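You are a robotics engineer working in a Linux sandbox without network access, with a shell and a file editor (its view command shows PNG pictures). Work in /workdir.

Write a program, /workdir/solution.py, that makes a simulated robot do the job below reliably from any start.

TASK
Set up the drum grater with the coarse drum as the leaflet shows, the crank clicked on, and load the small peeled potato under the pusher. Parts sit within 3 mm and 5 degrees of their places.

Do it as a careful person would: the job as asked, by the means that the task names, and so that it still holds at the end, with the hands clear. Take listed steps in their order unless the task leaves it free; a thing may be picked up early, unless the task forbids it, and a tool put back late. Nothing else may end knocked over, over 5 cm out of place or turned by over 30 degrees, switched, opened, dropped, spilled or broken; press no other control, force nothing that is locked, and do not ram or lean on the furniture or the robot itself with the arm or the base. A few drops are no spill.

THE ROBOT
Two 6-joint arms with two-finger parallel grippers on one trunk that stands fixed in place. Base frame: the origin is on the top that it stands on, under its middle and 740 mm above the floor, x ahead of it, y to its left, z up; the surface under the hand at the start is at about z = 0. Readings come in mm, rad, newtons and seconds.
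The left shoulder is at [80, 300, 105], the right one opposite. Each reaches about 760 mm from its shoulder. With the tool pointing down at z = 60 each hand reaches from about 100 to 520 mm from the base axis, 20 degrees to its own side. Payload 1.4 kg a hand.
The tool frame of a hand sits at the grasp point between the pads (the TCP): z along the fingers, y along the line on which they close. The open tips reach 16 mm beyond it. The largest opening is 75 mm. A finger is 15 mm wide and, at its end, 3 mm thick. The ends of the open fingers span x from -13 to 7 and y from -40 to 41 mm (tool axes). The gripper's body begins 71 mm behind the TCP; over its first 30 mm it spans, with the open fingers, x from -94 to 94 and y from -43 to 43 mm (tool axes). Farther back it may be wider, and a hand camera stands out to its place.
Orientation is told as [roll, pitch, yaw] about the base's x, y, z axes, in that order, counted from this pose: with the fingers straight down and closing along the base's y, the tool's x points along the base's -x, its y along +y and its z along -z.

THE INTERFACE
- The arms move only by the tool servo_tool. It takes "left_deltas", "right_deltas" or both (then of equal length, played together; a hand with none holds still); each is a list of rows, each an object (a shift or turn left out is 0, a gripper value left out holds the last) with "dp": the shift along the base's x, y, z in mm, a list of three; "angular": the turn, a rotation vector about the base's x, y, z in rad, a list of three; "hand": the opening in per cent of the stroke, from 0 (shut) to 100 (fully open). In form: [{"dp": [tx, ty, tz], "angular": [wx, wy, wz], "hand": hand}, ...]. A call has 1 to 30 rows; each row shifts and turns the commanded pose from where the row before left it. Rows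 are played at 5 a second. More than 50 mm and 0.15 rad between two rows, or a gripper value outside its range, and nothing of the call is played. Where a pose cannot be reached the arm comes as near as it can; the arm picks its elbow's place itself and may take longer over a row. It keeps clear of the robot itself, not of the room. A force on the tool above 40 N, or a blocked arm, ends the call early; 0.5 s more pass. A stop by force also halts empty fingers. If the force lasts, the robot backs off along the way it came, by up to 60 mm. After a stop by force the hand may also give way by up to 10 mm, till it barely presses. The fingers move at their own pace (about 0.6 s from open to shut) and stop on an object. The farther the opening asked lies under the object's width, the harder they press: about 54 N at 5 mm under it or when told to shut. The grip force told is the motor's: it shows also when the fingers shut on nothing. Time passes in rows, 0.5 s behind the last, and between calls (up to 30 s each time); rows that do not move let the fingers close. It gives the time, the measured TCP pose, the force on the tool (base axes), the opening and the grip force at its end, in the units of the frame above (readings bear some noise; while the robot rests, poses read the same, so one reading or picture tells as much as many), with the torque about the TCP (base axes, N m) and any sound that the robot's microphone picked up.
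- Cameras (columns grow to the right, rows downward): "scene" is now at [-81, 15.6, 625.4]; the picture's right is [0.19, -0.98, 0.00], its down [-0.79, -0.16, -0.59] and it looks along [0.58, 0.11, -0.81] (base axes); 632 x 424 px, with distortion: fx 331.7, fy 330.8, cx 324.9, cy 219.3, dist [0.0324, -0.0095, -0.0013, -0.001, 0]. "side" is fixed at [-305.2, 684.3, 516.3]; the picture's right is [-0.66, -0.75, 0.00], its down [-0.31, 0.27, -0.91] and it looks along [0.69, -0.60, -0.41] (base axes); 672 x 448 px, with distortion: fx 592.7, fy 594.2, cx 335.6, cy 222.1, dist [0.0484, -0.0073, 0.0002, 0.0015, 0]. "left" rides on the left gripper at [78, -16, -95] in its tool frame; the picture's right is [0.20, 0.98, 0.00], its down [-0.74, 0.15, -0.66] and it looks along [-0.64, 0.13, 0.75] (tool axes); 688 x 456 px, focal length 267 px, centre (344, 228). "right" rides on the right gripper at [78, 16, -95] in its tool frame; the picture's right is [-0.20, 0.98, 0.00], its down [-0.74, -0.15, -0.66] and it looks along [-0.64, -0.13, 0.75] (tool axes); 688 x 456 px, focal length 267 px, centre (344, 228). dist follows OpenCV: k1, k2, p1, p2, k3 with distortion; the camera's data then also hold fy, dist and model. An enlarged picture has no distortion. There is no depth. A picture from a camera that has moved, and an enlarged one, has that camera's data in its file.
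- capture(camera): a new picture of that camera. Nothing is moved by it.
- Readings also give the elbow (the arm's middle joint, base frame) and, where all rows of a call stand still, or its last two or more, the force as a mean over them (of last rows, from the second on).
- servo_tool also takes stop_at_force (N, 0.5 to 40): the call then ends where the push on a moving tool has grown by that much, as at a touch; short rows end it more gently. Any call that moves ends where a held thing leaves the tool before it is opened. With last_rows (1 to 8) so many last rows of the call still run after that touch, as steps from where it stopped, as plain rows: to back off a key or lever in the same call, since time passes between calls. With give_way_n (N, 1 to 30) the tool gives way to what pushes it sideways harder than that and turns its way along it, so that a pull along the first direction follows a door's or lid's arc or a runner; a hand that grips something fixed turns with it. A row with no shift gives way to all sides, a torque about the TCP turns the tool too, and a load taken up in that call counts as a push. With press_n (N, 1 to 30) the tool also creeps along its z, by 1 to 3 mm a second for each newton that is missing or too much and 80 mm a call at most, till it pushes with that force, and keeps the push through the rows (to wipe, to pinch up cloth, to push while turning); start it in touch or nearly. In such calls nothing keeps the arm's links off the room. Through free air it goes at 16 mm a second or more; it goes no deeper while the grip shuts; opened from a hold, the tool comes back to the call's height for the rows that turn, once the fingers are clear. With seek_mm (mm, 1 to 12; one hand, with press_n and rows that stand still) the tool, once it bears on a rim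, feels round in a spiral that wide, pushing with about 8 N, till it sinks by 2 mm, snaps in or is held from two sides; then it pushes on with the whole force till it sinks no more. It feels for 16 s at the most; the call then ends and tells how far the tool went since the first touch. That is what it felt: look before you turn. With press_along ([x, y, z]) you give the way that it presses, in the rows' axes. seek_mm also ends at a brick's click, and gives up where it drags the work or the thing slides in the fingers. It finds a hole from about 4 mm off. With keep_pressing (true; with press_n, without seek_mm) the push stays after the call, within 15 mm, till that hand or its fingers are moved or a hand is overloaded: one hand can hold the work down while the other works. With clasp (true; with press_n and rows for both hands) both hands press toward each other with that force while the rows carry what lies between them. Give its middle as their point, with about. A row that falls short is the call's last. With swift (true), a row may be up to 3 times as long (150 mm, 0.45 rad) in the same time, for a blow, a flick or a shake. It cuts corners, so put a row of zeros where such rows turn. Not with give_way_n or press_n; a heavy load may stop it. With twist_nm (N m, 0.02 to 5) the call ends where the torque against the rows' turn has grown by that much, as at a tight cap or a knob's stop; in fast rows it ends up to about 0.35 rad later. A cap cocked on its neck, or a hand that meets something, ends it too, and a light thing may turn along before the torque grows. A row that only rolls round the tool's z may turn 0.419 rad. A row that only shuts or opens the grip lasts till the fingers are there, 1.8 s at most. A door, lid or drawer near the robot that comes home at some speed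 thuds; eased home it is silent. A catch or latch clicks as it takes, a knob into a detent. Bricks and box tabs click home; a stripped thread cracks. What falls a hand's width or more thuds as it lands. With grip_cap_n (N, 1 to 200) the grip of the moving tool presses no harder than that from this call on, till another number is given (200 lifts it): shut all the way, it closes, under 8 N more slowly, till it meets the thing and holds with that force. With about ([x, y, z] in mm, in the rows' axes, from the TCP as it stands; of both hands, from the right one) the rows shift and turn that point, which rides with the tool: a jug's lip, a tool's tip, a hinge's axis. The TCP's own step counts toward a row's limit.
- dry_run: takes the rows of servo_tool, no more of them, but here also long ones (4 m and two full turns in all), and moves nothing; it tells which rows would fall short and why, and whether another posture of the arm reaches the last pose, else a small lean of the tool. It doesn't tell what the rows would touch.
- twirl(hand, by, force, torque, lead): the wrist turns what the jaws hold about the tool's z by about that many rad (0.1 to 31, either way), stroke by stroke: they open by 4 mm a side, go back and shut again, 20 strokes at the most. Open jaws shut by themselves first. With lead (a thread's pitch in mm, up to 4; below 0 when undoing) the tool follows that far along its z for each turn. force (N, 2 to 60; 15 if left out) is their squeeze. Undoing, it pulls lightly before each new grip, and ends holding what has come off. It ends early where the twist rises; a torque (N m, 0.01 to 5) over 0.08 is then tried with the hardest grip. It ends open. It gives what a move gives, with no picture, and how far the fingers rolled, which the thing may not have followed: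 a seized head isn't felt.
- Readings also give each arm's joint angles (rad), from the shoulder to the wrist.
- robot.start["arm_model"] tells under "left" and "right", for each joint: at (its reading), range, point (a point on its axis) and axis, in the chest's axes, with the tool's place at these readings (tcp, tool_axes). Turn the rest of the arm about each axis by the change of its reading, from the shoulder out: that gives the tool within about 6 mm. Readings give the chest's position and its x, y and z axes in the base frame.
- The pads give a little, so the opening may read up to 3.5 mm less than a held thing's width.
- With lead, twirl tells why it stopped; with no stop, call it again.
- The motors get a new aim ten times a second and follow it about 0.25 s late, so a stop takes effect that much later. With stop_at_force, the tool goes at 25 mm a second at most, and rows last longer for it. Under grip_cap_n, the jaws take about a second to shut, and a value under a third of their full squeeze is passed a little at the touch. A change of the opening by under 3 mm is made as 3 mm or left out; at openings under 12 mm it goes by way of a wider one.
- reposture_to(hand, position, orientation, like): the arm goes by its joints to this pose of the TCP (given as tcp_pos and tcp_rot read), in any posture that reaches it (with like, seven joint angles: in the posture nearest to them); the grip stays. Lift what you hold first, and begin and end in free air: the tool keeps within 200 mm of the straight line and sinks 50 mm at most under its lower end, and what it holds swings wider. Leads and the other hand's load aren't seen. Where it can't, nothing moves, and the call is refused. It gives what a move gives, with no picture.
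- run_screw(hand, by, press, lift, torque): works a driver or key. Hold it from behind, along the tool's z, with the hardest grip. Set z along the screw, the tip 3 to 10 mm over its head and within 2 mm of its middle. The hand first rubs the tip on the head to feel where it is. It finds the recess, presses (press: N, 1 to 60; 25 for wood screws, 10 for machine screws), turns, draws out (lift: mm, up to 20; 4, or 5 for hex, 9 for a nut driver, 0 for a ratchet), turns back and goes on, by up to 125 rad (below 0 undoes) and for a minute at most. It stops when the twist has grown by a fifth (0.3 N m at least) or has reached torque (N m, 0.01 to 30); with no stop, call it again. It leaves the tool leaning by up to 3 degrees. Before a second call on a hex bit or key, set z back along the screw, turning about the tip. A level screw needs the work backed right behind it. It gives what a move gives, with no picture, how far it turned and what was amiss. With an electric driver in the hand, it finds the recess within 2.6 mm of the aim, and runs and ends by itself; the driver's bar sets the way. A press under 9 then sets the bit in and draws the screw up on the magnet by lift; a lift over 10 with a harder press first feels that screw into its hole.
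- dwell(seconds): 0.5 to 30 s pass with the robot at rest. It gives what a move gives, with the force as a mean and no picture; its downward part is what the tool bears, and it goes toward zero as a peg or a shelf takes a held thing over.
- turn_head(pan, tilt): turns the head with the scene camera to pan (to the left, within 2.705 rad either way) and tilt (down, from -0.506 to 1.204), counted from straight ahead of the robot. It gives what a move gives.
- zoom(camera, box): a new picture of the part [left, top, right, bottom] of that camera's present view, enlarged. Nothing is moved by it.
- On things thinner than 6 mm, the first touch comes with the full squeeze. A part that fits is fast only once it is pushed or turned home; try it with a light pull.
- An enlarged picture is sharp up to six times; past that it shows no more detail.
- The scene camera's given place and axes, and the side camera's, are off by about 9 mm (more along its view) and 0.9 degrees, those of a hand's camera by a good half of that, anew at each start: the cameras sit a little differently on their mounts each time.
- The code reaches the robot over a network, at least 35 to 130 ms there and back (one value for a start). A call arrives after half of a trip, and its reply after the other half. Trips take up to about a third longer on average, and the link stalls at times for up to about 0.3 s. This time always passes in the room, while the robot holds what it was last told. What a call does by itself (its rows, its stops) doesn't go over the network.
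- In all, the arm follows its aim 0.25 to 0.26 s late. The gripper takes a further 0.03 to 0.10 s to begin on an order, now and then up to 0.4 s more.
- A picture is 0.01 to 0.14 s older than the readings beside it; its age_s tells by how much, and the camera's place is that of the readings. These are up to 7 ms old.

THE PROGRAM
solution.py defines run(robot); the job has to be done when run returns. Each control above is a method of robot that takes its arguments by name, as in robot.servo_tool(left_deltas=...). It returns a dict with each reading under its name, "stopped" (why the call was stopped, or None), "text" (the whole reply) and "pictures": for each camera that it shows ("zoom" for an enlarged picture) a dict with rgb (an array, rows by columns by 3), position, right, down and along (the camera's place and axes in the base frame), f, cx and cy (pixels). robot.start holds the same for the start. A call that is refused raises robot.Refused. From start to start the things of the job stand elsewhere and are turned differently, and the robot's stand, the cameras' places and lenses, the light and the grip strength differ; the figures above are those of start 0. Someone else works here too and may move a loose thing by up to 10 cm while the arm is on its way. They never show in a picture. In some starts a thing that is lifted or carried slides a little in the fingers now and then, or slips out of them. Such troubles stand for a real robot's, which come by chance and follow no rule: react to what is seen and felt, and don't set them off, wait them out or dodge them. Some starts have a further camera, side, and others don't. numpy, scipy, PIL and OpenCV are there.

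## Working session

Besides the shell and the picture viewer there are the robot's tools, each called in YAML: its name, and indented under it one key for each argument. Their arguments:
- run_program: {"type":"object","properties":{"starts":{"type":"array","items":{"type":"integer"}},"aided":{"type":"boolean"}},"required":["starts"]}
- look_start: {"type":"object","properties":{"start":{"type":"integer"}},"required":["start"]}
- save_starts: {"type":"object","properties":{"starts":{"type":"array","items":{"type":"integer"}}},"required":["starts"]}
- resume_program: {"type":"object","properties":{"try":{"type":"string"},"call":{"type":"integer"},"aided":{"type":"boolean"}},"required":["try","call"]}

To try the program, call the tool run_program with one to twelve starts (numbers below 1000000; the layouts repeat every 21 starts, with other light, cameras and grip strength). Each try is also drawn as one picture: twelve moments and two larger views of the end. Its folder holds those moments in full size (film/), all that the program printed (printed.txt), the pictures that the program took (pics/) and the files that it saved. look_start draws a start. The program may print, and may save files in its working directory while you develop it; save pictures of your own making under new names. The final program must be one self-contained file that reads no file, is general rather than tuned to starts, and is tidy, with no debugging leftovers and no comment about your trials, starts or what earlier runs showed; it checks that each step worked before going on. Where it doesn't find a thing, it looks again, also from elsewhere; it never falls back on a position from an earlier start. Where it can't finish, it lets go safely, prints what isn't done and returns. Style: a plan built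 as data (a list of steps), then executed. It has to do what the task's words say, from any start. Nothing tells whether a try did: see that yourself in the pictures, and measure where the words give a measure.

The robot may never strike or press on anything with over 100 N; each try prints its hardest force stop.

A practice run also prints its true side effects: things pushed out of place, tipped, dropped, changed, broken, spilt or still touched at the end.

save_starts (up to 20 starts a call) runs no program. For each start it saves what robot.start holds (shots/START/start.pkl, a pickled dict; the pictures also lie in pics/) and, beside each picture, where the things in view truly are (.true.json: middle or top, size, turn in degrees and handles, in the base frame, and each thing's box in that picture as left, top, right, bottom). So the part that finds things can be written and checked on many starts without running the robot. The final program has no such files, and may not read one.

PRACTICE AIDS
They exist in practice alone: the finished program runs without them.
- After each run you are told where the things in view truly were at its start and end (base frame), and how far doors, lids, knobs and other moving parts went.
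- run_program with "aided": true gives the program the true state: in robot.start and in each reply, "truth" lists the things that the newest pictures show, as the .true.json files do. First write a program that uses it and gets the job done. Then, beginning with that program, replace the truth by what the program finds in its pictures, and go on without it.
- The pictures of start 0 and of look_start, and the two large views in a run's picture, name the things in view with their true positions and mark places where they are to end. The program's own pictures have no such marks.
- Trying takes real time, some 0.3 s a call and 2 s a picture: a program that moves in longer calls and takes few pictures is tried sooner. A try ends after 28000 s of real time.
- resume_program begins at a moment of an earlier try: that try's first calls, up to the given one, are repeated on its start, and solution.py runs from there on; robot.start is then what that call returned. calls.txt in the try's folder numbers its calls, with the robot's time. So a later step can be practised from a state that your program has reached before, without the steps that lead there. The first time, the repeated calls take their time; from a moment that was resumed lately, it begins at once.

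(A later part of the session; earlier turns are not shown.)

```bash
cd /workdir; cat src/a_geom.py src/b_shape.py src/c_parts.py
```

```text
import collections
import functools
import itertools
import math
import re

import cv2
import numpy as np
from scipy.spatial.distance import cdist
from scipy.spatial.transform import Rotation

# ----------------------------------------------------------------------------
# Poses: 4 x 4 matrices, millimetres and radians
# ----------------------------------------------------------------------------

X, Y, Z = np.eye(3)
DEG = math.pi / 180


def unit(v):
    v = np.asarray(v, float)
    return v / np.maximum(np.linalg.norm(v, axis=-1, keepdims=True), 1e-12)


def rot(vector):
    return cv2.Rodrigues(np.asarray(vector, float))[0]


def rotvec(R):
    return Rotation.from_matrix(R).as_rotvec()


def pose(p=(0, 0, 0), R=np.eye(3)):
    T = np.eye(4)
    T[:3, :3], T[:3, 3] = R, p
    return T


def turn(vector, about=(0, 0, 0)):
    R = rot(vector)
    return pose(about - R @ np.asarray(about, float), R)


def frame(p, z, y):
    """The pose at p whose z axis is z and whose y axis lies nearest to y."""
    z = unit(z)
    x = unit(np.cross(y, z))
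    return pose(p, np.column_stack([x, np.cross(z, x), z]))


def inv(T):
    out = np.zeros_like(T)
    out[..., :3, :3] = np.swapaxes(T[..., :3, :3], -1, -2)
    out[..., :3, 3] = -np.einsum('...ji,...j->...i', T[..., :3, :3], T[..., :3, 3])
    out[..., 3, 3] = 1
    return out


def apply(T, points):
    return np.asarray(points, float) @ np.swapaxes(T[..., :3, :3], -1, -2) + (
        T[:3, 3] if T.ndim == 2 else T[..., None, :3, 3])


def shifted(T, d):
    return pose(d) @ T


def nudged(T, step):
    """T shifted by step[:3] and turned by step[3:] about its own origin."""
    return pose(T[:3, 3] + step[:3], rot(step[3:]) @ T[:3, :3])


def step_to(A, B):
    return np.concatenate([B[:3, 3] - A[:3, 3], rotvec(B[:3, :3] @ A[:3, :3].T)])


def gap(A, B):
    step = step_to(A, B)
    return np.linalg.norm(step[:3]), np.linalg.norm(step[3:])


def wrap(angle):
    return (angle + math.pi) % (2 * math.pi) - math.pi


def yaw_of(T):
    return math.atan2(T[1, 0], T[0, 0])


# ----------------------------------------------------------------------------
# Arm kinematics
# ----------------------------------------------------------------------------

SIDE = {'left': 1.0, 'right': -1.0}
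OTHER = {'left': 'right', 'right': 'left'}
TOOL_DOWN = np.diag([-1.0, 1.0, -1.0])
UPPER_ARM, FOREARM, FOREARM_BEND, WRIST = 264.0, 252.24, 0.24017, 74.04
TOOL_AHEAD, TOOL_ASIDE = 166.3, 44.0
Q_LOW = np.array([-2.5, -1.536, 0.035, -1.536, -1.536, -2.059])
Q_HIGH = np.array([2.5, 2.059, 3.054, 1.536, 1.536, 2.059])


def column(side):
    return np.array([60.0, 300 * SIDE[side], 105.0])


def chain(side, q):
    """Points (shoulder, elbow, wrist, wrist end), joint axes and tool pose."""
    q = np.asarray(q, float)
    angle = [q[..., i, None] for i in range(6)]
    out = np.cos(angle[0]) * X + np.sin(angle[0]) * Y
    across = np.cos(angle[0]) * Y - np.sin(angle[0]) * X

    def leaning(a):
        return np.sin(a) * out + np.cos(a) * Z

    pitch = angle[1] + angle[2] + angle[3]
    shoulder = column(side) + 20 * out
    elbow = shoulder + UPPER_ARM * leaning(angle[1])
    wrist = elbow + FOREARM * leaning(angle[1] + angle[2] - FOREARM_BEND)
    end = wrist + WRIST * leaning(pitch)
    z = np.cos(angle[4]) * leaning(pitch) + np.sin(angle[4]) * across
    x0 = leaning(pitch + math.pi / 2)
    x = np.cos(angle[5]) * x0 + np.sin(angle[5]) * np.cross(z, x0)
    T = np.zeros(q.shape[:-1] + (4, 4))
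    T[..., :3, :] = np.stack([x, np.cross(z, x), z, end + TOOL_AHEAD * z + TOOL_ASIDE * x], -1)
    T[..., 3, 3] = 1
    return (shoulder, elbow, wrist, end), (Z + 0 * z, across, across, across, -x0, z), T


def forward(side, q):
    return chain(side, q)[2]


def jacobian(side, q):
    (shoulder, elbow, wrist, end), axes, T = chain(side, q)
    pivots = (column(side), shoulder, elbow, wrist, end, end)
    return np.array([np.concatenate([np.cross(a, T[:3, 3] - p), a]) for a, p in zip(axes, pivots)]).T


def inverse(side, T):
    """Joint angles for tool poses, and how far inside their ranges they lie."""
    x, z = T[..., :3, 0], T[..., :3, 2]
    end = T[..., :3, 3] - TOOL_AHEAD * z - TOOL_ASIDE * x - column(side)
    q1 = np.arctan2(end[..., 1], end[..., 0])
    c, s = np.cos(q1), np.sin(q1)
    pitch = np.arctan2(z[..., 0] * c + z[..., 1] * s, z[..., 2])
    q5 = np.arcsin(np.clip(z[..., 1] * c - z[..., 0] * s, -1, 1))
    r = np.hypot(end[..., 0], end[..., 1]) - 20 - WRIST * np.sin(pitch)
    h = end[..., 2] - WRIST * np.cos(pitch)
    cos_elbow = (r * r + h * h - UPPER_ARM ** 2 - FOREARM ** 2) / (2 * UPPER_ARM * FOREARM)
    bend = np.arccos(np.clip(cos_elbow, -1, 1))
    q2 = np.arctan2(r, h) - np.arctan2(FOREARM * np.sin(bend), UPPER_ARM + FOREARM * np.cos(bend))
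    q3 = bend + FOREARM_BEND
    x0 = np.stack([np.cos(pitch) * c, np.cos(pitch) * s, -np.sin(pitch)], -1)
    q6 = np.arctan2((x * np.cross(z, x0)).sum(-1), (x * x0).sum(-1))
    q = np.stack([q1, q2, q3, wrap(pitch - q2 - q3), q5, q6], -1)
    room = np.minimum(q - Q_LOW, Q_HIGH - q).min(-1)
    return q, np.minimum(np.minimum(room, bend - 0.3), 1.4 - np.abs(q5))


def read_pose(reply, side):
    R = Rotation.from_euler('xyz', reply[side + '_tcp_rot']).as_matrix() @ TOOL_DOWN
    return pose(reply[side + '_tcp_pos'], R)
# ----------------------------------------------------------------------------
# Shapes: unions of convex solids, with the lines that show in a picture
# ----------------------------------------------------------------------------

COLOURS = ('green', 'red', 'cream', 'steel', 'yellow', 'black', 'wood', 'potato')


class Solid:
    """A convex body lofted through rings of corners that run anticlockwise."""

    def __init__(self, colour, rings, lines=True, shown=slice(None)):
        rings = np.asarray(rings, float)
        after = np.roll(rings, -1, 1)
        axis = unit(np.cross(rings[0], after[0]).sum(0))
        walls = unit(np.cross(after[1:] - rings[:-1], rings[1:] - after[:-1]))
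        caps = np.broadcast_to(axis, rings[:1].shape)
        faces = np.concatenate([-caps, walls, caps])
        normals = np.concatenate([walls.reshape(-1, 3), [-axis, axis]])
        self.colour = COLOURS.index(colour)
        self.corners = rings.reshape(-1, 3)
        self.planes = normals, (self.corners @ normals.T).max(0)
        self.centre = (self.corners.min(0) + self.corners.max(0)) / 2
        self.half = self.corners.max(0) - self.centre
        self.radius = np.linalg.norm(self.corners - self.centre, axis=1).max()
        self.wires = np.concatenate([np.stack(ends, -2).reshape(-1, 2, 3)
                                     for ends in ((rings, after), (rings[:-1], rings[1:]))])
        around = np.stack([rings, after, faces[:-1], faces[1:]], -2)[shown].reshape(-1, 4, 3)
        along = np.stack([rings[:-1], rings[1:], np.roll(walls, 1, 1), walls], -2).reshape(-1, 4, 3)
        self.edges = np.concatenate([around, along])[:None if lines else 0]

    def mark(self, ring, normal):
        """Adds the outline of an opening in the face with this normal."""
        normal = np.broadcast_to(normal, ring.shape)
        self.edges = np.concatenate([self.edges, np.stack([ring, np.roll(ring, -1, 0), normal, normal], 1)])
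        return self

    def height_over(self, points):
        """How far points lie outside at the least; below zero inside."""
        return (points @ self.planes[0].T - self.planes[1]).max(-1)

    def blocks(self, eye, rays):
        """Which of the stretches from eye to eye + rays pass through the body."""
        normals, offsets = self.planes
        slope = rays @ normals.T
        with np.errstate(divide='ignore', invalid='ignore'):
            t = (offsets - 0.2 - normals @ eye) / slope
        enter = np.where(slope < 0, t, 0).max(1)
        return enter < np.where(slope >= 0, t, 1).min(1)


def circle(centre, radius, axis=Z, corners=40):
    a = np.arange(corners) * 2 * math.pi / corners
    u = np.roll(np.abs(axis), 1)
    return centre + radius * (np.outer(np.cos(a), u) + np.outer(np.sin(a), np.cross(axis, u)))


def oblong(centre, length, width, radius=0.0):
    """A level rectangle, with round corners if radius is given."""
    points = []
    for k, (i, j) in enumerate([(1, 1), (-1, 1), (-1, -1), (1, -1)]):
        for a in (k + np.linspace(0, 1, 6 if radius else 1)) * math.pi / 2:
            points.append([i * (length / 2 - radius) + radius * math.cos(a),
                           j * (width / 2 - radius) + radius * math.sin(a), 0])
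    return np.array(points) + centre


def lathe(colour, profile, axis=Z, origin=(0, 0, 0), corners=40, lines=True):
    """A round body from (place along the axis, radius) pairs."""
    return Solid(colour, [circle(origin + h * axis, r, axis, corners) for h, r in profile], lines)


def block(colour, x, y, z, radius=0.0, lines=True):
    """A box from its spans along x, y and z."""
    middle = np.array([sum(x) / 2, sum(y) / 2, 0])
    return Solid(colour, [oblong(middle + h * Z, x[1] - x[0], y[1] - y[0], radius) for h in z], lines)


class Shape:
    """A rigid thing made of solids."""

    def __init__(self, *solids):
        self.solids = solids
        self.corners = np.concatenate([s.corners for s in solids])
        self.centre = (self.corners.min(0) + self.corners.max(0)) / 2
        self.half = self.corners.max(0) - self.centre
        self.radius = np.linalg.norm(self.corners - self.centre, axis=1).max()
        self.edges = np.concatenate([s.edges for s in solids])
        self.colours = np.concatenate([np.full(len(s.edges), s.colour) for s in solids])
        bend = (self.edges[:, 2] * self.edges[:, 3]).sum(1)
        self.crisp = (bend < math.cos(28 * DEG)) | (self.edges[:, 2] == self.edges[:, 3]).all(1)

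    def lines(self, eye, count):
        """Evenly spread points on the lines that face the eye.

        Gives their edges, their places along these, and whether they are on an outline.
        """
        a, b, n1, n2 = self.edges.transpose(1, 0, 2)
        sight = unit(eye - a)
        f1, f2 = (n1 * sight).sum(1), (n2 * sight).sum(1)
        outline = (f1 > 0) != (f2 > 0)
        shown = np.flatnonzero(outline | self.crisp & (np.minimum(f1, f2) > 0.05))
        length = np.linalg.norm(np.cross(b[shown] - a[shown], sight[shown]), axis=1) + 1e-9
        ends = np.cumsum(length)
        at = (np.arange(count) + 0.5) / count * ends[-1]
        k = np.searchsorted(ends, at)
        return shown[k], 1 - (ends[k] - at) / length[k], outline[shown[k]]

    def on_edges(self, edge, t):
        return self.edges[edge, 0] + t[:, None] * (self.edges[edge, 1] - self.edges[edge, 0])

    def hides(self, eye, points):
        rays = points - eye
        length = np.linalg.norm(rays, axis=1)
        hidden = np.zeros(len(points), bool)
        for solid in self.solids:
            to = solid.centre - eye
            ahead = rays @ to / length
            near = np.flatnonzero(~hidden & (to @ to - ahead ** 2 < solid.radius ** 2)
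                                  & (ahead - solid.radius < length))
            if len(near) and (to @ to > (solid.radius + 12) ** 2 or solid.height_over(eye) > 12):
                hidden[near] = solid.blocks(eye, rays[near])
        return hidden

    def height_over(self, points, reach=40.0):
        """The clearance of points from the shape, told truly only up to reach."""
        out = np.full(len(points), reach)
        near = np.flatnonzero((np.abs(points - self.centre) < self.half + reach).all(1))
        for solid in self.solids if len(near) else ():
            close = near[(np.abs(points[near] - solid.centre) < solid.half + reach).all(1)]
            out[close] = np.minimum(out[close], solid.height_over(points[close]))
        return out

    @functools.lru_cache(maxsize=200)
    def skin(self, spacing):
        """Points spread over the shape's corners and edges."""
        a, b = np.concatenate([s.wires for s in self.solids]).transpose(1, 0, 2)
        points = np.concatenate([np.linspace(p, q, int(np.linalg.norm(q - p) / spacing * 2) + 2) for p, q in zip(a, b)])
        chosen, distance = [], np.linalg.norm(points - self.centre, axis=1) + spacing
        while distance.max() > 0.6 * spacing:
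            chosen.append(points[distance.argmax()])
            distance = np.minimum(distance, np.linalg.norm(points - chosen[-1], axis=1))
        return np.array(chosen)


class Bowl(Shape):
    """A round shape that is open at the top, so that a finger can reach in."""

    def __init__(self, colour, profile):
        super().__init__(lathe(colour, profile))
        corners = np.array([(0, 0), *profile], float)
        self.wall = np.concatenate([np.linspace(a, b, 16) for a, b in zip(corners, corners[1:])])

    def height_over(self, points, reach=40.0):
        out = np.full(len(points), reach)
        near = (np.abs(points - self.centre) < self.half + reach).all(1)
        flat = np.column_stack([points[near, 2], np.hypot(points[near, 0], points[near, 1])])
        out[near] = np.minimum(cdist(flat, self.wall).min(1) - 1, reach)
        return out


class Balls:
    """A rough shape made of spheres."""

    def __init__(self, centres, radii):
        self.centres, self.radii = centres, radii

    def hides(self, eye, points):
        rays, to = points - eye, self.centres - eye
        t = np.clip(rays @ to.T / (rays ** 2).sum(1)[:, None], 0, 1)
        return (np.linalg.norm(t[..., None] * rays[:, None] - to, axis=-1) < self.radii).any(1)

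    def height_over(self, points, reach=40.0):
        return np.minimum((cdist(points, self.centres) - self.radii).min(1), reach)


class Frame:
    """A pose that is counted from a parent frame, or from the robot's base."""

    def __init__(self, name, T=np.eye(4), shape=None, parent=None):
        self.name, self.local, self.shape, self.parent = name, T, shape, parent
        self.slack = np.zeros((6, 6))

    @property
    def T(self):
        return self.local if self.parent is None else self.parent.T @ self.local

    @property
    def centre(self):
        return apply(self.T, self.shape.centre)

    def lineage(self):
        return [self] + (self.parent.lineage() if self.parent else [])

    def attach(self, parent, T=None):
        """Hangs the frame on another parent, staying where it is or going to T."""
        T = self.T if T is None else T
        self.parent, self.local = parent, T if parent is None else inv(parent.T) @ T


def hidden_by(things, eye, points):
    hidden = np.zeros(len(points), bool)
    for thing in things:
        back = inv(thing.T)
        open_ = np.flatnonzero(~hidden)
        hidden[open_] = thing.shape.hides(apply(back, eye), apply(back, points[open_]))
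    return hidden
# ----------------------------------------------------------------------------
# The things of the job, and the robot's own body
# ----------------------------------------------------------------------------

def at(x=0.0, y=0.0, z=0.0):
    return np.array([x, y, z], float)


def drum_shape(colour):
    return Shape(lathe(colour, [(0, 29.5), (8.1, 29.5)], X).mark(circle(at(), 23.8, X), -X),
                 lathe('steel', [(8.1, 26.3), (74, 26.3)], X),
                 lathe(colour, [(74, 26.8), (80.2, 26.8), (83.7, 23.8)], X),
                 lathe(colour, [(83.7, 5.8), (104, 5.8), (107, 4)], X, corners=24))


def with_pin_holes(solid, x, y, z):
    for sign in (1, -1):
        solid.mark(circle(at(x, sign * y, z), 4.1, Y, 16), sign * Y)
    return solid


def hopper():
    solid = block('cream', (-29, 29), (-27, 27), (62, 156)).mark(oblong(at(z=156), 52, 48), Z)
    for sign in (1, -1):
        solid.mark(np.array([at(29 * sign, y, z) for y, z in ((24, 62), (24, 156), (-24, 156), (-24, 62))]), sign * X)
    return solid


def plate_shape():
    plate = block('black', (-35.7, 34), (-99.4, 99.4), (0, 0.7), 8.8)
    for x, y in itertools.product((-20.8, 19.2), (-96.2, -49.8, 49.8, 96.2)):
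        plate.mark(circle(at(x, y, 0.7), 3, Z, 12), Z)
    return Shape(plate, lathe('black', [(0, 42), (64, 42)], corners=12, lines=False))


def leaflet_shape():
    """A card that leans back on a stand, its foot on the y axis."""
    up, out = at(0.451, 0, 0.893), at(-0.893, 0, 0.451)

    def outline(low, high, right, left):
        return np.array([low * up + left * Y, low * up + right * Y, high * up + right * Y, high * up + left * Y])

    card = Solid('cream', [outline(2, 305, -210, 210) - out, outline(2, 305, -210, 210)])
    for panel in ((11, 275, -201, 201), (100, 188, -201, 0), (100, 188, 0, 201)):
        card.mark(outline(*panel), out)
    return Shape(card, Solid('cream', [oblong(at(100), 190, 416), oblong(at(154, 0, 266), 30, 416)], False))


SHAPES = {
    'base': Shape(
        block('green', (-95, 95), (-58, 58), (0, 13.8), 24.6),
        lathe('green', [(13.8, 41.1), (17.6, 41.1)], origin=at(-36)),
        block('green', (20.3, 69.7), (-23.7, 23.7), (13.8, 80), 4),
        with_pin_holes(Solid('green', [oblong(at(45, 0, z), 36 - c, 34 - c)
                                       for z, c in ((80, 0), (99.8, 0), (104, 5.8))]), 45, 17, 92)),
    'housing': Shape(
        with_pin_holes(block('cream', (-25, 25), (-24, 24), (0, 33.1)), 0, 24, 12.1),
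        lathe('cream', [(-42.2, 31.7), (40.1, 31.7)], X, at(z=62))
        .mark(circle(at(-42.2, 0, 62), 27.6, X), -X).mark(circle(at(40.1, 0, 62), 6.6, X, 16), X),
        hopper()),
    'pin': Shape(
        lathe('red', [(0, 9), (17.4, 9)], X, corners=24),
        lathe('steel', [(17.4, 3.55), (72.3, 3.55), (74, 2)], X, corners=24)),
    'drum': drum_shape('red'),
    'fine drum': drum_shape('yellow'),
    'crank': Shape(
        lathe('green', [(0, 11), (23.8, 11)], X, corners=24).mark(circle(at(), 7.85, X, 24), -X),
        block('green', (18.1, 23.4), (-7.2, 7.2), (-57.3, -5)),
        lathe('red', [(24, 7.4), (26.2, 9.8), (28.4, 10.9), (53, 10.9), (54.6, 10.4),
                      (55.6, 9.5), (56, 8.4)], X, at(z=-52), 24)),
    'pusher': Shape(
        block('green', (-24.6, 24.6), (-22.7, 22.7), (0, 47), 3),
        block('green', (-29, 29), (-27, 27), (47, 50.4), 5),
        lathe('green', [(50.4, 8.8), (60.6, 8.8)], corners=24),
        lathe('green', [(60.6, 8.8), (64.5, 14.8), (74, 14.8)], corners=24)),
    'bowl': Bowl('steel', [(0, 36), (10, 41.9), (21, 46.2), (47, 49.8)]),
    'potato': Shape(lathe('potato', [(-21.6 * math.cos(a), 21.6 * math.sin(a)) for a in np.linspace(0.2, 2.94, 11)],
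                          X, corners=20)),
    'board': Shape(block('wood', (-125, 125), (-115, 115), (0, 10), 10)),
    'leaflet': leaflet_shape(),
    'plate': plate_shape(),
}

# The wooden cradles on which parts are laid out, in the level frame under the part's near end.
CRADLES = {'pin': Shape(block('wood', (21, 61), (-15, 15), (10, 26))),
           'drum': Shape(block('wood', (24, 72), (-31, 31), (10, 27)))}

# What a thing rests on: its own directions that can point up, the usual ones first.
RESTS = {
    'board': [[Z]], 'leaflet': [[Z]], 'base': [[Z]],
    'housing': [[Z], [X, Y, -Y], [-X, -Z]],
    'drum': [[Z], [X]], 'fine drum': [[Z]],
    'pusher': [[Z], [X, Y, -Z]],
    'bowl': [[Z]],
    'crank': [[Y, -Y]],
    'pin': [[at(0.34, 0, 0.94), at(-0.1, 0, 1)], [X]],
    'potato': [[Z]],
}
KNOB = at(44, 0, -52)
ROUGHNESS = {'potato': 1.0, 'leaflet': 0.7}    # mm, where a shape is known less well than usual
ROUND = {'bowl': Z, 'drum': X, 'fine drum': X, 'pin': X, 'potato': X}

WEIGHTS = {'base': 0.0, 'bowl': 0.6, 'housing': 1.5, 'pin': 0.2, 'drum': 0.9, 'crank': 0.3, 'potato': 0.45, 'pusher': 0.6}


# Where a part ends on another and the way it goes there; how far from home it is clear of the other,
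# first touches it, and is let go; its point that touches first; the hardest push at the entry and after it (N);
# and its play across the way.
Seat = collections.namedtuple('Seat', 'on local way clear touch short lead nudge push play')
SEATS = {
    'bowl': Seat('base', pose(at(-36, 0, 13.8)), -Z, 8, 4, 1.5, at(), 2, 2, 2.5),
    'housing': Seat('base', pose(at(45, 0, 80)), -Z, 24, 24, 0, at(), 7, 12, 0.7),
    'pin': Seat('housing', pose(at(0, -41.4, 12.1), rot(math.pi / 2 * Z)), Y, 57, 57, 18, at(74), 3.5, 6, 0.5),
    'drum': Seat('housing', pose(at(-50.3, 0, 61.4)), X, 99, 76, 12, at(84), 3.5, 6, 0.6),
    'crank': Seat('housing', pose(at(41, 0, 61.6)), -X, 16, 16, 0, at(), 4, 30, 0.6),
    'potato': Seat('housing', pose(at(0, 0, 109)), -Z, 70, 64, 58, at(), 2, 2, 3),
    'pusher': Seat('housing', pose(at(0, 0, 129.5)), -Z, 27, 27, 5, at(), 3, 3, 1),
}


def spins(axis, step, span=360):
    return np.array([turn(a * DEG * axis) for a in range(0, span, step)])


# Turns that leave a part as it is.
TURNS = {'bowl': spins(Z, 15), 'pin': spins(X, 10), 'drum': spins(X, 10), 'pusher': spins(Z, 180),
         'potato': np.array([A @ turn(a * DEG * X) @ B for A in spins(Z, 20, 180) for a in range(-60, 61, 20)
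                             for B in spins(Y, 15)])}


def variants(name, T):
    return T @ TURNS.get(name, np.eye(4)[None])


def on_seat(thing):
    return thing.name in SEATS and thing.parent is not None and thing.parent.name == SEATS[thing.name].on


def miss(thing):
    """How far a part is from its seat along its way, and across it; the crank's hub tells the one, its knob the other."""
    seat = SEATS[thing.name]
    points = [at(), KNOB] if thing.name == 'crank' else [thing.shape.centre] * 2
    first, second = apply(seat.local, points) - apply(thing.local, points)
    return first @ seat.way, np.linalg.norm(np.cross(second, seat.way))


def in_line(thing):
    """The pose nearest to a part's own that lies squarely on the way to its seat."""
    seat = SEATS[thing.name]
    R = seat.local[:3, :3].T @ thing.local[:3, :3]
    axis = X if thing.name == 'crank' else ROUND.get(thing.name)
    if axis is None:
        home = min(variants(thing.name, seat.local), key=lambda T: gap(T, thing.local)[1])
    else:
        home = seat.local @ pose(R=rot(np.cross(R @ axis, axis)) @ R)
        home[:3, :3] = Rotation.from_matrix(home[:3, :3]).as_matrix()
    return shifted(home, -miss(thing)[0] * seat.way)


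def resting(shape, up, spot, yaw):
    """The pose of a shape that stands with this direction up and its middle over a spot."""
    R = rot(yaw * Z) @ frame((0, 0, 0), up, Y if abs(up[1]) < 0.5 else X)[:3, :3].T
    return pose(spot - R @ shape.centre * [1, 1, 0] - (shape.corners @ R[2]).min() * Z, R)


# Sections through a finger: z, back and front along x, inner and outer face beyond the gap.
FINGER = ((-61, -62, 7.3, 4, 25), (-50, -63, 7.3, 3.2, 22.5), (-29.5, -43.3, 7.2, 1.9, 14.2),
          (-13.5, -28.7, 7.1, 0.9, 7.5), (-3.5, -19.8, 7.1, 0.3, 5.6), (8.5, -8.6, 7, 0, 3.6),
          (13.7, -3.5, 6.9, 0, 2.6))


def span(a, b):
    return min(a, b), max(a, b)


def camera_mount(side):
    m = -SIDE[side]
    return frame((77.5, 16 * m, -95.5), (-0.643, -0.133 * m, 0.7543), (-0.7385, -0.1532 * m, -0.6566))


@functools.lru_cache(maxsize=400)
def finger_solids(opening):
    solids = []
    for sign in (1, -1):
        rings = []
        for z, back, front, inner, outer in FINGER:
            low, high = span(sign * (opening / 2 + inner), sign * (opening / 2 + outer))
            rings.append([(front, high, z), (back, high, z), (back, low, z), (front, low, z)])
        solids += [Solid('black', rings[k:k + 2], k > 1, slice(1, 2 if k == 5 else 0)) for k in range(6)]
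    return solids


@functools.lru_cache(maxsize=400)
def hand_shape(side, opening):
    m, half = -SIDE[side], opening / 2
    boxes = [((-50, 12), span(m * (-half - 24), m * (33 - half)), (-76, -60)),
             ((-90, -35), span(m * (half + 24), m * (half - 33)), (-76, -58)),
             ((-94, 6), (-45, 45), (-92, -71)),
             ((-94, -70), (-16, 16), (-122, -92)),
             ((79, 104), span(m * 2, m * 34), (-124, -96)),
             ((-15, 79), span(m * 2, m * 20), (-130, -112))]
    return Shape(*finger_solids(opening), *(block('black', *box, lines=False) for box in boxes),
                 lathe('black', [(-175, 31), (-92, 31)], origin=at(-TOOL_ASIDE), corners=8, lines=False))


@functools.lru_cache(maxsize=400)
def hand_skin(side, opening):
    """Points on the fingers, and on the rest of the hand."""
    solids = hand_shape(side, opening).solids
    return Shape(*solids[:12]).skin(13), Shape(*solids[12:]).skin(22)


@functools.lru_cache(maxsize=400)
def finger_skin(opening):
    """Close points on the front halves of the fingers."""
    solids = finger_solids(opening)
    return Shape(*solids[2:6], *solids[8:]).skin(5)


LINK_RADII = np.array([52, 40, 38, 42, 56, 46, 36, 36, 38, 48, 46, 42, 40.0])


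def link_centres(side, q):
    (shoulder, elbow, wrist, end), axes, _ = chain(side, q)
    ahead = unit(wrist - elbow)
    bracket = elbow + 60 * (math.cos(FOREARM_BEND) * np.cross(ahead, axes[1]) - math.sin(FOREARM_BEND) * ahead)
    upper = [shoulder + t * (elbow - shoulder) for t in (0, 0.27, 0.5, 0.73, 1)]
    fore = [bracket + t * (wrist - bracket) for t in (0.1, 0.35, 0.55, 0.77, 1)]
    return np.stack(upper + fore + [end, end + 50 * axes[4], end + 85 * axes[4]], -2)


TRUNK = Frame('trunk', shape=Balls(np.array([at(-80 * t, 0, 30 + 600 * t) for t in np.linspace(0, 1, 16)]),
                                   np.array([70, 65] + [45] * 12 + [65, 75.0])))
```

```bash
cd /workdir; cat src/d_view.py src/e_fit.py src/f_space.py
```

```text
# ----------------------------------------------------------------------------
# Pictures, and fitting shapes to them
# ----------------------------------------------------------------------------

DIRECTIONS = 8


def ramp(value, low, high):
    return np.clip((value - low) / (high - low), 0, 1)


def camera_pose(picture):
    return frame(picture['position'], picture['along'], picture['down'])


def sample(image, points):
    points = points.astype(np.float32).reshape(len(points), -1, 2)
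    return cv2.remap(image, points, None, cv2.INTER_LINEAR)


class View:
    """A picture without distortion, tied to the frame of its camera."""

    def __init__(self, camera, picture, white=None):
        rgb = np.asarray(picture['rgb'])
        self.camera, self.f = camera, float(picture['f'])
        self.middle = np.array([picture['cx'], picture['cy']], float) - 0.5
        self.size = np.array(rgb.shape[1::-1])
        if 'dist' in picture:
            K = np.array([[self.f, 0, self.middle[0]], [0, self.f, self.middle[1]], [0, 0, 1]])
            lens = K * [[1, 1, 1], [1, picture['fy'] / self.f, 1], [1, 1, 1]]
            maps = cv2.initUndistortRectifyMap(lens, np.asarray(picture['dist'], float), None, K,
                                               tuple(self.size), cv2.CV_32FC1)
            rgb = cv2.remap(rgb, *maps, cv2.INTER_CUBIC, borderMode=cv2.BORDER_REPLICATE)
        self.rgb = rgb
        smooth = cv2.GaussianBlur(rgb.astype(np.float32), (0, 0), 0.7)
        self.white = self.find_white(smooth) if white is None else white
        level = 110 * np.log(smooth + 60)
        self.slopes = [cv2.Scharr(level, cv2.CV_32F, *d, scale=1 / 32) for d in ((1, 0), (0, 1))]
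        self.colours = self.classify(smooth / self.white)
        self.maps = {}

    @staticmethod
    def find_white(rgb):
        """The colour cast, from the pale surfaces in the picture."""
        flat = rgb[::4, ::4].reshape(-1, 3)
        top, low = flat.max(1), flat.min(1)
        pale = flat[(low > 0.7 * top) & (top > 90) & (top < 248)]
        cast = np.median(pale / pale.mean(1, keepdims=True), 0) if len(pale) > 200 else np.ones(3)
        return cast.astype(np.float32)

    @staticmethod
    def classify(rgb):
        """For each of COLOURS, how well each pixel matches it, from 0 to 1."""
        r, g, b = cv2.split(rgb + 6)
        top = np.maximum(np.maximum(r, g), b)
        tint = 1 - np.minimum(np.minimum(r, g), b) / top
        green = ramp(g / r, 1.06, 1.2) * ramp(g / b, 0.98, 1.08)
        red = ramp(r / g, 1.45, 1.9) * ramp(b / g, 0.66, 0.8)
        cream = ramp(tint, 0.36, 0.24) * ramp(top, 45, 75) * (1 - green)
        yellow = ramp(b / g, 0.5, 0.38) * ramp(g / r, 0.66, 0.74)
        black = ramp(top, 125, 90) * ramp(tint, 0.36, 0.24) * (1 - green)
        wood = ramp(r / g, 1.15, 1.25) * ramp(b / g, 0.88, 0.78) * (1 - yellow)
        potato = ramp(b / g, 0.86, 0.76) * ramp(g / r, 0.82, 0.88) * ramp(g / r, 1.12, 1.04) * (1 - yellow)
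        return [green, red, cream, 1 - np.maximum(green, red), yellow, black, wood, potato]

    def pixels(self, local):
        return self.middle + self.f * local[..., :2] / np.maximum(local[..., 2:], 1.0)

    def project(self, points):
        return self.pixels(apply(inv(self.camera.T), points))

    def inside(self, pixels, border=3):
        return ((pixels >= border) & (pixels < self.size - 1 - border)).all(-1)

    def rays(self, pixels):
        local = np.concatenate([(pixels - self.middle) / self.f, np.ones(pixels.shape[:-1] + (1,))], -1)
        return local @ self.camera.T[:3, :3].T

    def on_level(self, pixels, z):
        """Where the rays through these pixels come down to the height z."""
        eye, rays = self.camera.T[:3, 3], self.rays(np.asarray(pixels, float))
        return eye + rays * (z - eye[2]) / np.minimum(rays[..., 2:], -1e-3)

    @staticmethod
    def sharpness(gx, gy, nx, ny):
        """The picture's slope across a line, less its slope along the line."""
        across = np.sqrt(((gx * nx + gy * ny) ** 2).sum(-1))
        return across, np.maximum(across - 1.5 * np.sqrt(((gy * nx - gx * ny) ** 2).sum(-1)), 0)

    def search_maps(self, shrink):
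        """Maps of edges by direction, then of colours, at a smaller size."""
        if shrink not in self.maps:
            size = tuple(-(-self.size // shrink))
            maps = []
            for a in np.arange(DIRECTIONS) * math.pi / DIRECTIONS:
                edge = self.sharpness(*self.slopes, math.cos(a), math.sin(a))[1]
                edge = cv2.dilate(edge * edge / (edge * edge + 9), np.ones((shrink | 1,) * 2, np.uint8))
                edge = cv2.resize(edge, size, interpolation=cv2.INTER_AREA)
                maps.append(cv2.GaussianBlur(edge, (0, 0), 0.7) - 0.5 * cv2.GaussianBlur(edge, (0, 0), 4))
            self.maps[shrink] = maps + [cv2.resize(c, size, interpolation=cv2.INTER_AREA) for c in self.colours]
        return self.maps[shrink]


class Trace:
    """The points on a thing's lines that a view should show."""

    def __init__(self, view, thing, others=(), count=400, border=3):
        shape, T = thing.shape, thing.T
        eye = view.camera.T[:3, 3]
        own_eye = apply(inv(T), eye)
        edge, t, outline = shape.lines(own_eye, count)
        own = shape.on_edges(edge, t)
        to_camera = inv(view.camera.T) @ T
        local = apply(to_camera, own)
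        keep = np.flatnonzero((local[:, 2] > 15) & view.inside(view.pixels(local), border))
        keep = keep[~shape.hides(own_eye, own[keep])]
        self.unhidden = len(keep)
        keep = keep[~hidden_by([o for o in others if o is not thing], eye, apply(T, own[keep]))]
        self.view, self.thing, self.share = view, thing, len(keep) / count
        self.edge, self.t, self.outline, self.own = edge[keep], t[keep], outline[keep], own[keep]
        self.colour = shape.colours[self.edge]
        a, b, n1, n2 = shape.edges[self.edge].transpose(1, 0, 2)
        local = local[keep]
        self.pixels = view.pixels(local)
        along = unit(view.pixels(local + 0.1 * unit(b - a) @ to_camera[:3, :3].T) - self.pixels)
        outward = view.pixels(local + 0.1 * (n1 + n2) @ to_camera[:3, :3].T) - self.pixels
        normal = along[:, ::-1] * [1, -1]
        self.normal = normal * np.where((normal * outward).sum(1) < 0, -1, 1)[:, None]
        self.scale = view.f / local[:, 2]

    def __len__(self):
        return len(self.edge)

    def now(self):
        return self.view.project(apply(self.thing.T, self.own))

    def colour_at(self, pixels):
        out = np.zeros(pixels.shape[:-1], np.float32)
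        for c in np.unique(self.colour):
            mine = self.colour == c
            out[mine] = sample(self.view.colours[c], pixels[mine]).reshape(out[mine].shape)
        return out

    def find_edges(self, reach, most=4):
        """Looks along the normals for edges: their offsets, and how good they are."""
        steps = np.arange(-reach - 1, reach + 2)
        line = self.pixels[:, None] + steps[:, None] * self.normal[:, None]
        aside = self.normal[:, None, ::-1] * [1.5, -1.5]
        gx, gy = (sum(sample(s, line + k * aside) for k in (-1, 0, 1)) / 3 for s in self.view.slopes)
        slope, clean = self.view.sharpness(gx, gy, self.normal[:, :1, None], self.normal[:, 1:, None])
        inner = self.colour_at(line - 2.2 * self.normal[:, None])
        outer = self.colour_at(line + 2.2 * self.normal[:, None])
        match = np.where(self.outline[:, None], inner, np.maximum(inner, outer))
        good = clean ** 2 / (clean ** 2 + 4) * (0.25 + 0.75 * match)
        before, here, after = slope[:, :-2], slope[:, 1:-1], slope[:, 2:]
        good = np.where((here > before) & (here >= after), good[:, 1:-1], 0)
        place = steps[1:-1] + 0.5 * (after - before) / np.maximum(2 * here - before - after, 1e-6)
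        best = np.argsort(-good, 1)[:, :most]
        self.good = np.take_along_axis(good, best, 1)
        self.offsets = np.where(self.good > 0, np.take_along_axis(place, best, 1), 1e3)

    def weigh(self, moved, spread):
        """For points moved along their normals: how far off their edges lie, and how surely."""
        miss = self.offsets - moved[..., None]
        w = self.good * np.exp(-0.5 * (miss / spread) ** 2)
        total = w.sum(-1)
        return (w * miss).sum(-1) / (total + 1e-9), total / (total + 0.15)
def slack(mm, degrees):
    """How far a pose may be off: standard deviations along and about three axes."""
    return np.diag(np.concatenate([np.broadcast_to(mm, 3), np.broadcast_to(degrees, 3) * DEG]))


def level_slack(mm, degrees):
    return slack((mm, mm, 0), (0, 0, degrees))


def match_template(maps, layers, pixels, weights, low, span):
    """Sums the maps under a set of points for every shift from low to low + span."""
    total = np.zeros(span[::-1], np.float32)
    height, width = maps[0].shape
    for layer, (x, y), weight in zip(layers, (np.rint(pixels).astype(int) + low).tolist(), weights):
        x0, y0, x1, y1 = max(x, 0), max(y, 0), min(x + span[0], width), min(y + span[1], height)
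        if x0 < x1 and y0 < y1:
            total[y0 - y:y1 - y, x0 - x:x1 - x] += weight * maps[layer][y0:y1, x0:x1]
    return total


def template(trace, shrink):
    """Points to match for a trace: (index in the trace, layer, offset in pixels, weight)."""
    index = np.arange(len(trace))
    direction = np.arctan2(trace.normal[:, 1], trace.normal[:, 0]) / math.pi * DIRECTIONS
    tinted = index[trace.outline & (trace.colour != COLOURS.index('steel'))][::2]
    return (np.concatenate([index, tinted]),
            np.concatenate([np.rint(direction).astype(int) % DIRECTIONS, DIRECTIONS + trace.colour[tinted]]),
            np.concatenate([0 * trace.normal, -(1.5 + shrink) * trace.normal[tinted]]),
            np.concatenate([np.full(len(index), 1 / len(index)), np.full(len(tinted), 0.4 / max(len(tinted), 1))]))


class Fit:
    """Moves frames, each within its slack, till the things' lines lie on the pictures' edges."""

    def __init__(self, slacks, scenery):
        self.scenery, self.free, count = scenery, {}, 0
        for f, S in slacks.items():
            S = S[:, np.abs(S).sum(0) > 0]
            self.free[f] = f.local, S, slice(count, count + S.shape[1])
            count += S.shape[1]
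        self.u, self.information = np.zeros(count), np.eye(count)
        self.pairs, self.support = [], {}

    def set(self, u):
        self.u = u
        for f, (start, S, part) in self.free.items():
            f.local = nudged(start, S @ u[part])

    def motion(self, points, thing, observer):
        """How points on a thing move against an observer, by the unknowns."""
        out = np.zeros((len(points), 3, len(self.u)))
        for sign, lineage in ((1, thing.lineage()), (-1, observer.lineage())):
            for f in lineage:
                if f in self.free:
                    _, S, part = self.free[f]
                    R = f.parent.T[:3, :3] if f.parent else np.eye(3)
                    swing = np.cross((R @ S[3:]).T, (points - f.T[:3, 3])[:, None])
                    out[:, :, part] += sign * (R @ S[:3] + swing.transpose(0, 2, 1))
        return out

    def flow(self, trace):
        """How a trace's pixels move by the unknowns."""
        camera = trace.view.camera
        points = apply(trace.thing.T, trace.own)
        local = apply(inv(camera.T), points)
        moves = camera.T[:3, :3].T @ self.motion(points, trace.thing, camera)
        return trace.scale[:, None, None] * (moves[:, :2] - (local[:, :2] / local[:, 2:])[..., None] * moves[:, 2:])

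    def doubt(self, thing, observer, own_points):
        """The standard deviation, in mm, of the worst known of these points of a thing."""
        moves = self.motion(apply(thing.T, own_points), thing, observer)
        return math.sqrt(np.linalg.eigvalsh(moves @ np.linalg.inv(self.information) @ moves.transpose(0, 2, 1)).max())

    def scan(self, trace, most=3):
        """The best few coarse matches of a trace within what is still unknown."""
        root = np.linalg.cholesky(np.linalg.inv(self.information))
        flow = self.flow(trace) @ root
        drift = flow.mean(0)
        spread = drift @ drift.T + np.eye(2)
        to_shift = drift.T @ np.linalg.inv(spread)
        bend = ((flow - drift) @ (np.eye(len(self.u)) - to_shift @ drift)).reshape(-1, len(self.u))
        _, size, modes = np.linalg.svd(bend, full_matrices=False)
        size, modes = size[:4] / math.sqrt(len(trace)), modes[:4]
        window = np.minimum(3 * np.sqrt(np.diag(spread)), 260)
        if window.max() < 5 and size[0] < 1.5:
            return [self.u]
        shrink = int(np.clip(max(window.max() / 28, size[0] / 2.5), 1, max(1, np.ptp(trace.pixels, axis=0).max() / 36)))
        step = 1.3 * shrink / np.maximum(size, 1e-3)
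        while np.prod(2 * np.floor(2.6 / step) + 1) > 140:
            step *= 1.15
        reach = np.ceil(window / shrink).astype(int)
        shifts = shrink * np.stack(np.meshgrid(*(np.arange(-r, r + 1) for r in reach)), -1)
        far = np.einsum('...i,ij,...j', shifts, np.linalg.inv(spread), shifts)
        index, layers, offsets, weights = template(trace, shrink)
        found = []
        for amounts in itertools.product(*(np.arange(-(2.6 // s), 2.6 // s + 1) * s for s in step)):
            if np.linalg.norm(amounts) < 3:
                v = modes.T @ amounts
                pixels = ((trace.pixels + flow @ v)[index] + offsets + 0.5) / shrink - 0.5
                score = match_template(trace.view.search_maps(shrink), layers, pixels, weights, -reach, 2 * reach + 1)
                score = score - 0.008 * (far + v @ v)
                for _ in range(2):
                    at = np.unravel_index(score.argmax(), score.shape)
                    found.append((score[at], v + to_shift @ shifts[at]))
                    score = np.where(np.abs(shifts - shifts[at]).max(-1) < 3 * shrink, -1, score)
        chosen = []
        for _, v in sorted(found, key=lambda item: -item[0]):
            if all(np.sqrt(((flow @ (v - w)) ** 2).sum(1).mean()) > 2.5 * shrink for w in chosen):
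                chosen.append(v)
                if len(chosen) == most:
                    break
        return [self.u + root @ v for v in chosen]

    def polish(self, pairs, mean, information, spreads, count=300):
        """Settles on the nearest edges; gives the information after it and each pair's support.

        Each match has two more unknowns of its own: the thing may show a little swollen or scaled.
        """
        known, size = len(self.u), len(self.u) + 2 * len(pairs)
        prior, support = np.eye(size), dict.fromkeys(pairs, 0.0)
        prior[:known, :known] = information
        for spread in spreads:
            terms = []
            for k, (view, thing) in enumerate(pairs):
                trace = Trace(view, thing, self.scenery, count)
                if len(trace) >= 8:
                    trace.find_edges(int(2.5 * spread + 2))
                    rough = ROUGHNESS.get(thing.name, 0.1) * trace.scale
                    rows = np.zeros((len(trace), size))
                    rows[:, :known] = np.einsum('ni,nij->nj', trace.normal, self.flow(trace))
                    rows[:, known + 2 * k] = trace.outline * np.hypot(0.3, rough)
                    rows[:, known + 2 * k + 1] = 0.003 * (trace.normal * (trace.pixels - trace.pixels.mean(0))).sum(1)
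                    terms.append((trace, rows, rough, min(1, 40 / len(trace)) / (0.3 ** 2 + rough ** 2)))
            step, away = np.zeros(size), np.append(mean - self.u, np.zeros(size - known))
            for width in spread * np.array([1, 1, 1, 0.8, 0.8, 0.65, 0.65]):
                total, pull = prior.copy(), prior @ (away - step)
                for trace, rows, rough, worth in terms:
                    miss, sure = trace.weigh(rows @ step, np.maximum(width, rough)[:, None])
                    weighted = rows.T * (sure * worth / max(1, width))
                    total += weighted @ rows
                    pull += weighted @ miss
                step = step + np.linalg.solve(total, pull)
            self.set(self.u + step[:known])
            for trace, rows, rough, _ in terms:
                miss = (trace.offsets - (rows @ step)[:, None]) / np.maximum(0.9, 0.2 * trace.scale + rough)[:, None]
                support[trace.view, trace.thing] = float((trace.good * np.exp(-0.5 * miss ** 2)).max(1).mean())
        return np.linalg.inv(np.linalg.inv(total)[:known, :known]), support

    def lock(self, view, thing, needed=0.3):
        """Finds a thing in a view, and keeps the match if enough of its lines are there."""
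        trace = Trace(view, thing, self.scenery, 110)
        if len(trace) < 14:
            return False
        mean, results = self.u, []
        for start in self.scan(trace):
            self.set(start)
            information, support = self.polish([(view, thing)], mean, self.information, (4, 2, 1.2), 200)
            off = self.u - mean
            results.append((support[view, thing] - 0.004 * off @ self.information @ off, self.u, information))
        score, u, information = max(results, key=lambda result: result[0])
        self.support[view, thing] = score
        self.set(u if score >= needed else mean)
        if score >= needed:
            self.information = information
            self.pairs.append((view, thing))
        return score >= needed

    def finish(self):
        """Settles all matches together."""
        count = len(self.u)
        self.information, support = self.polish(self.pairs, np.zeros(count), np.eye(count), (1.6, 1.0), 500)
        self.support.update(support)


def match(slacks, scenery, views, things, around):
    """Fits frames to views of things, and of those around them; in another order if the first leaves doubt.

    slacks holds one or more choices of slack for each frame; a later one is tried where an earlier one fails.
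    Gives the best fit, and the pairs of a view and a thing that it should have matched.
    """
    shares = {}
    for view, thing in itertools.product(views, [*things, *around]):
        trace = Trace(view, thing, scenery, 110)
        if len(trace) >= 14 and (len(trace) > 0.3 * trace.unhidden or trace.share > 0.2):
            shares[view, thing] = math.sqrt(trace.share) * (1 if thing in things else 0.3)
    wanted, results = [pair for pair in shares if pair[1] in things], []
    ranked = sorted(views, key=lambda view: -sum(shares.get((view, thing), 0) for thing in things))
    for level, choice in enumerate(slacks):
        for first in ranked:
            order = sorted(ranked, key=lambda view: view is not first)
            fit = Fit(choice, scenery)
            for pair in itertools.product(order, sorted([*things, *around], key=lambda t: -t.shape.radius)):
                if pair in shares:
                    fit.lock(*pair, 0.33)
            fit.finish()
            worth = sum(fit.support[pair] * shares[pair] for pair in fit.pairs) - 0.003 * fit.u @ fit.u - 0.05 * level
            least = min([fit.support.get(pair, 0) for pair in wanted], default=1) * (fit.u @ fit.u < 45)
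            results.append((worth, least, fit.u, fit))
            fit.set(0 * fit.u)
            if least > 0.58:
                break
        _, least, u, fit = max(results, key=lambda result: result[0])
        if least > 0.45:
            break
    fit.set(u)
    return fit, wanted
# ----------------------------------------------------------------------------
# Keeping clear of things, and finding ways between them
# ----------------------------------------------------------------------------

JOINT_REACH = np.array([450, 480, 400, 260, 200, 130.0])
FAR = 45.0
BERTH = 18.0    # the robot refuses to bring its links nearer to each other than about this
ROOM_MIDDLE, ROOM_HALF = np.array([200, 0]), np.array([520, 700])    # the arms stay over the table


def clearance(points, obstacles, shy, radii=0.0):
    """The least clearance of each set of points from the table and the obstacles; the robot's body counts shy larger."""
    flat = points.reshape(-1, 3)
    reach = FAR + np.max(radii)
    height = np.minimum(np.minimum(flat[:, 2], reach), (ROOM_HALF - np.abs(flat[:, :2] - ROOM_MIDDLE)).min(1))
    for thing in obstacles:
        extra = shy * isinstance(thing.shape, Balls)
        height = np.minimum(height, thing.shape.height_over(apply(inv(thing.T), flat), reach + extra) - extra)
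    return (height.reshape(points.shape[:-1]) - radii).min(-1)


def own_clearance(points, links):
    """The least clearance of each set of a hand's points from the arm's own shoulder and upper arm."""
    return (np.linalg.norm(points[:, :, None] - links[:, None, :5], axis=-1) - LINK_RADII[:5]).min((1, 2))


class Space:
    """The postures of one arm, with its present opening and load, among obstacles."""

    random = np.random.default_rng(1)

    def __init__(self, arm, obstacles):
        self.side, self.obstacles, self.shy = arm.side, obstacles, arm.shy
        load = [apply(arm.held.local, arm.held.shape.skin(14))] if arm.held else []
        self.points = np.concatenate([*hand_skin(arm.side, round(arm.opening)), *load])

    def clearance(self, q):
        points, links = apply(forward(self.side, q), self.points), link_centres(self.side, q)
        others = [o for o in self.obstacles if o.name != self.side + ' plate']
        return np.minimum.reduce([clearance(points, self.obstacles, self.shy),
                                  own_clearance(points[:, ::2], links) - self.shy - 5,
                                  clearance(links[:, 1:], others, self.shy + BERTH, LINK_RADII[1:]) + 5])

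    def route(self, start, goal, margins=(38, 26, 16)):
        """Postures to pass through from start to goal, or None."""
        ends = np.array([start, goal])
        room = self.clearance(ends) - 2

        def length(a, b):
            return np.linalg.norm((b - a) * JOINT_REACH, axis=-1)

        def is_free(a, b):
            q = np.linspace(a, b, int(length(a, b) / 16) + 2)
            needed = np.minimum(margin, (room + 0.2 * length(ends, q[:, None])).min(1))
            return all((self.clearance(q[k::4]) >= needed[k::4]).all() for k in range(min(4, len(q))))

        def grow(tree, target, most):
            k = int(np.argmin(length(np.array([q for q, _ in tree]), target)))
            for share in (1, 0.5, 0.2):
                t = min(1, share * most / (length(tree[k][0], target) + 1e-9))
                q = tree[k][0] + t * (target - tree[k][0])
                if is_free(tree[k][0], q):
                    tree.append((q, k))
                    return q
            return None

        def branch(tree):
            k, out = len(tree) - 1, []
            while k is not None:
                out.append(tree[k][0])
                k = tree[k][1]
            return out

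        for margin in margins:
            if is_free(start, goal):
                return [goal]
            trees = [(start, None)], [(goal, None)]
            for n in range(160):
                target = start + self.random.uniform(-0.2, 1.2, 6) * (goal - start)
                target += self.random.normal((0, -0.25, -0.15, -0.1, 0, 0), (0.25, 0.35, 0.35, 0.4, 0.35, 0.4))
                target = np.clip(target, Q_LOW + (0.1, 0.6, 0.7, 0.1, 0.3, 0.1), Q_HIGH - (0.1, 0.3, 0.3, 0.1, 0.3, 0.1))
                new = grow(trees[n % 2], target, 260)
                met = None if new is None else grow(trees[1 - n % 2], new, 3000)
                if met is not None and np.allclose(met, new):
                    path = branch(trees[0])[::-1] + branch(trees[1])[1:]
                    return self.shorten(path, is_free)[1:]
        return None

    def shorten(self, path, is_free):
        for attempt in range(14):
            k = 0
            while k + 2 < len(path) and attempt % 6 == 0:
                if is_free(path[k], path[k + 2]):
                    del path[k + 1]
                else:
                    k += 1
            if len(path) > 2:
                k = self.random.integers(1, len(path) - 1)
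                q = path[k] + self.random.uniform(0, 0.7, 6) * ((path[k - 1] + path[k + 1]) / 2 - path[k])
                if is_free(path[k - 1], q) and is_free(q, path[k + 1]):
                    path[k] = q
        return path
```

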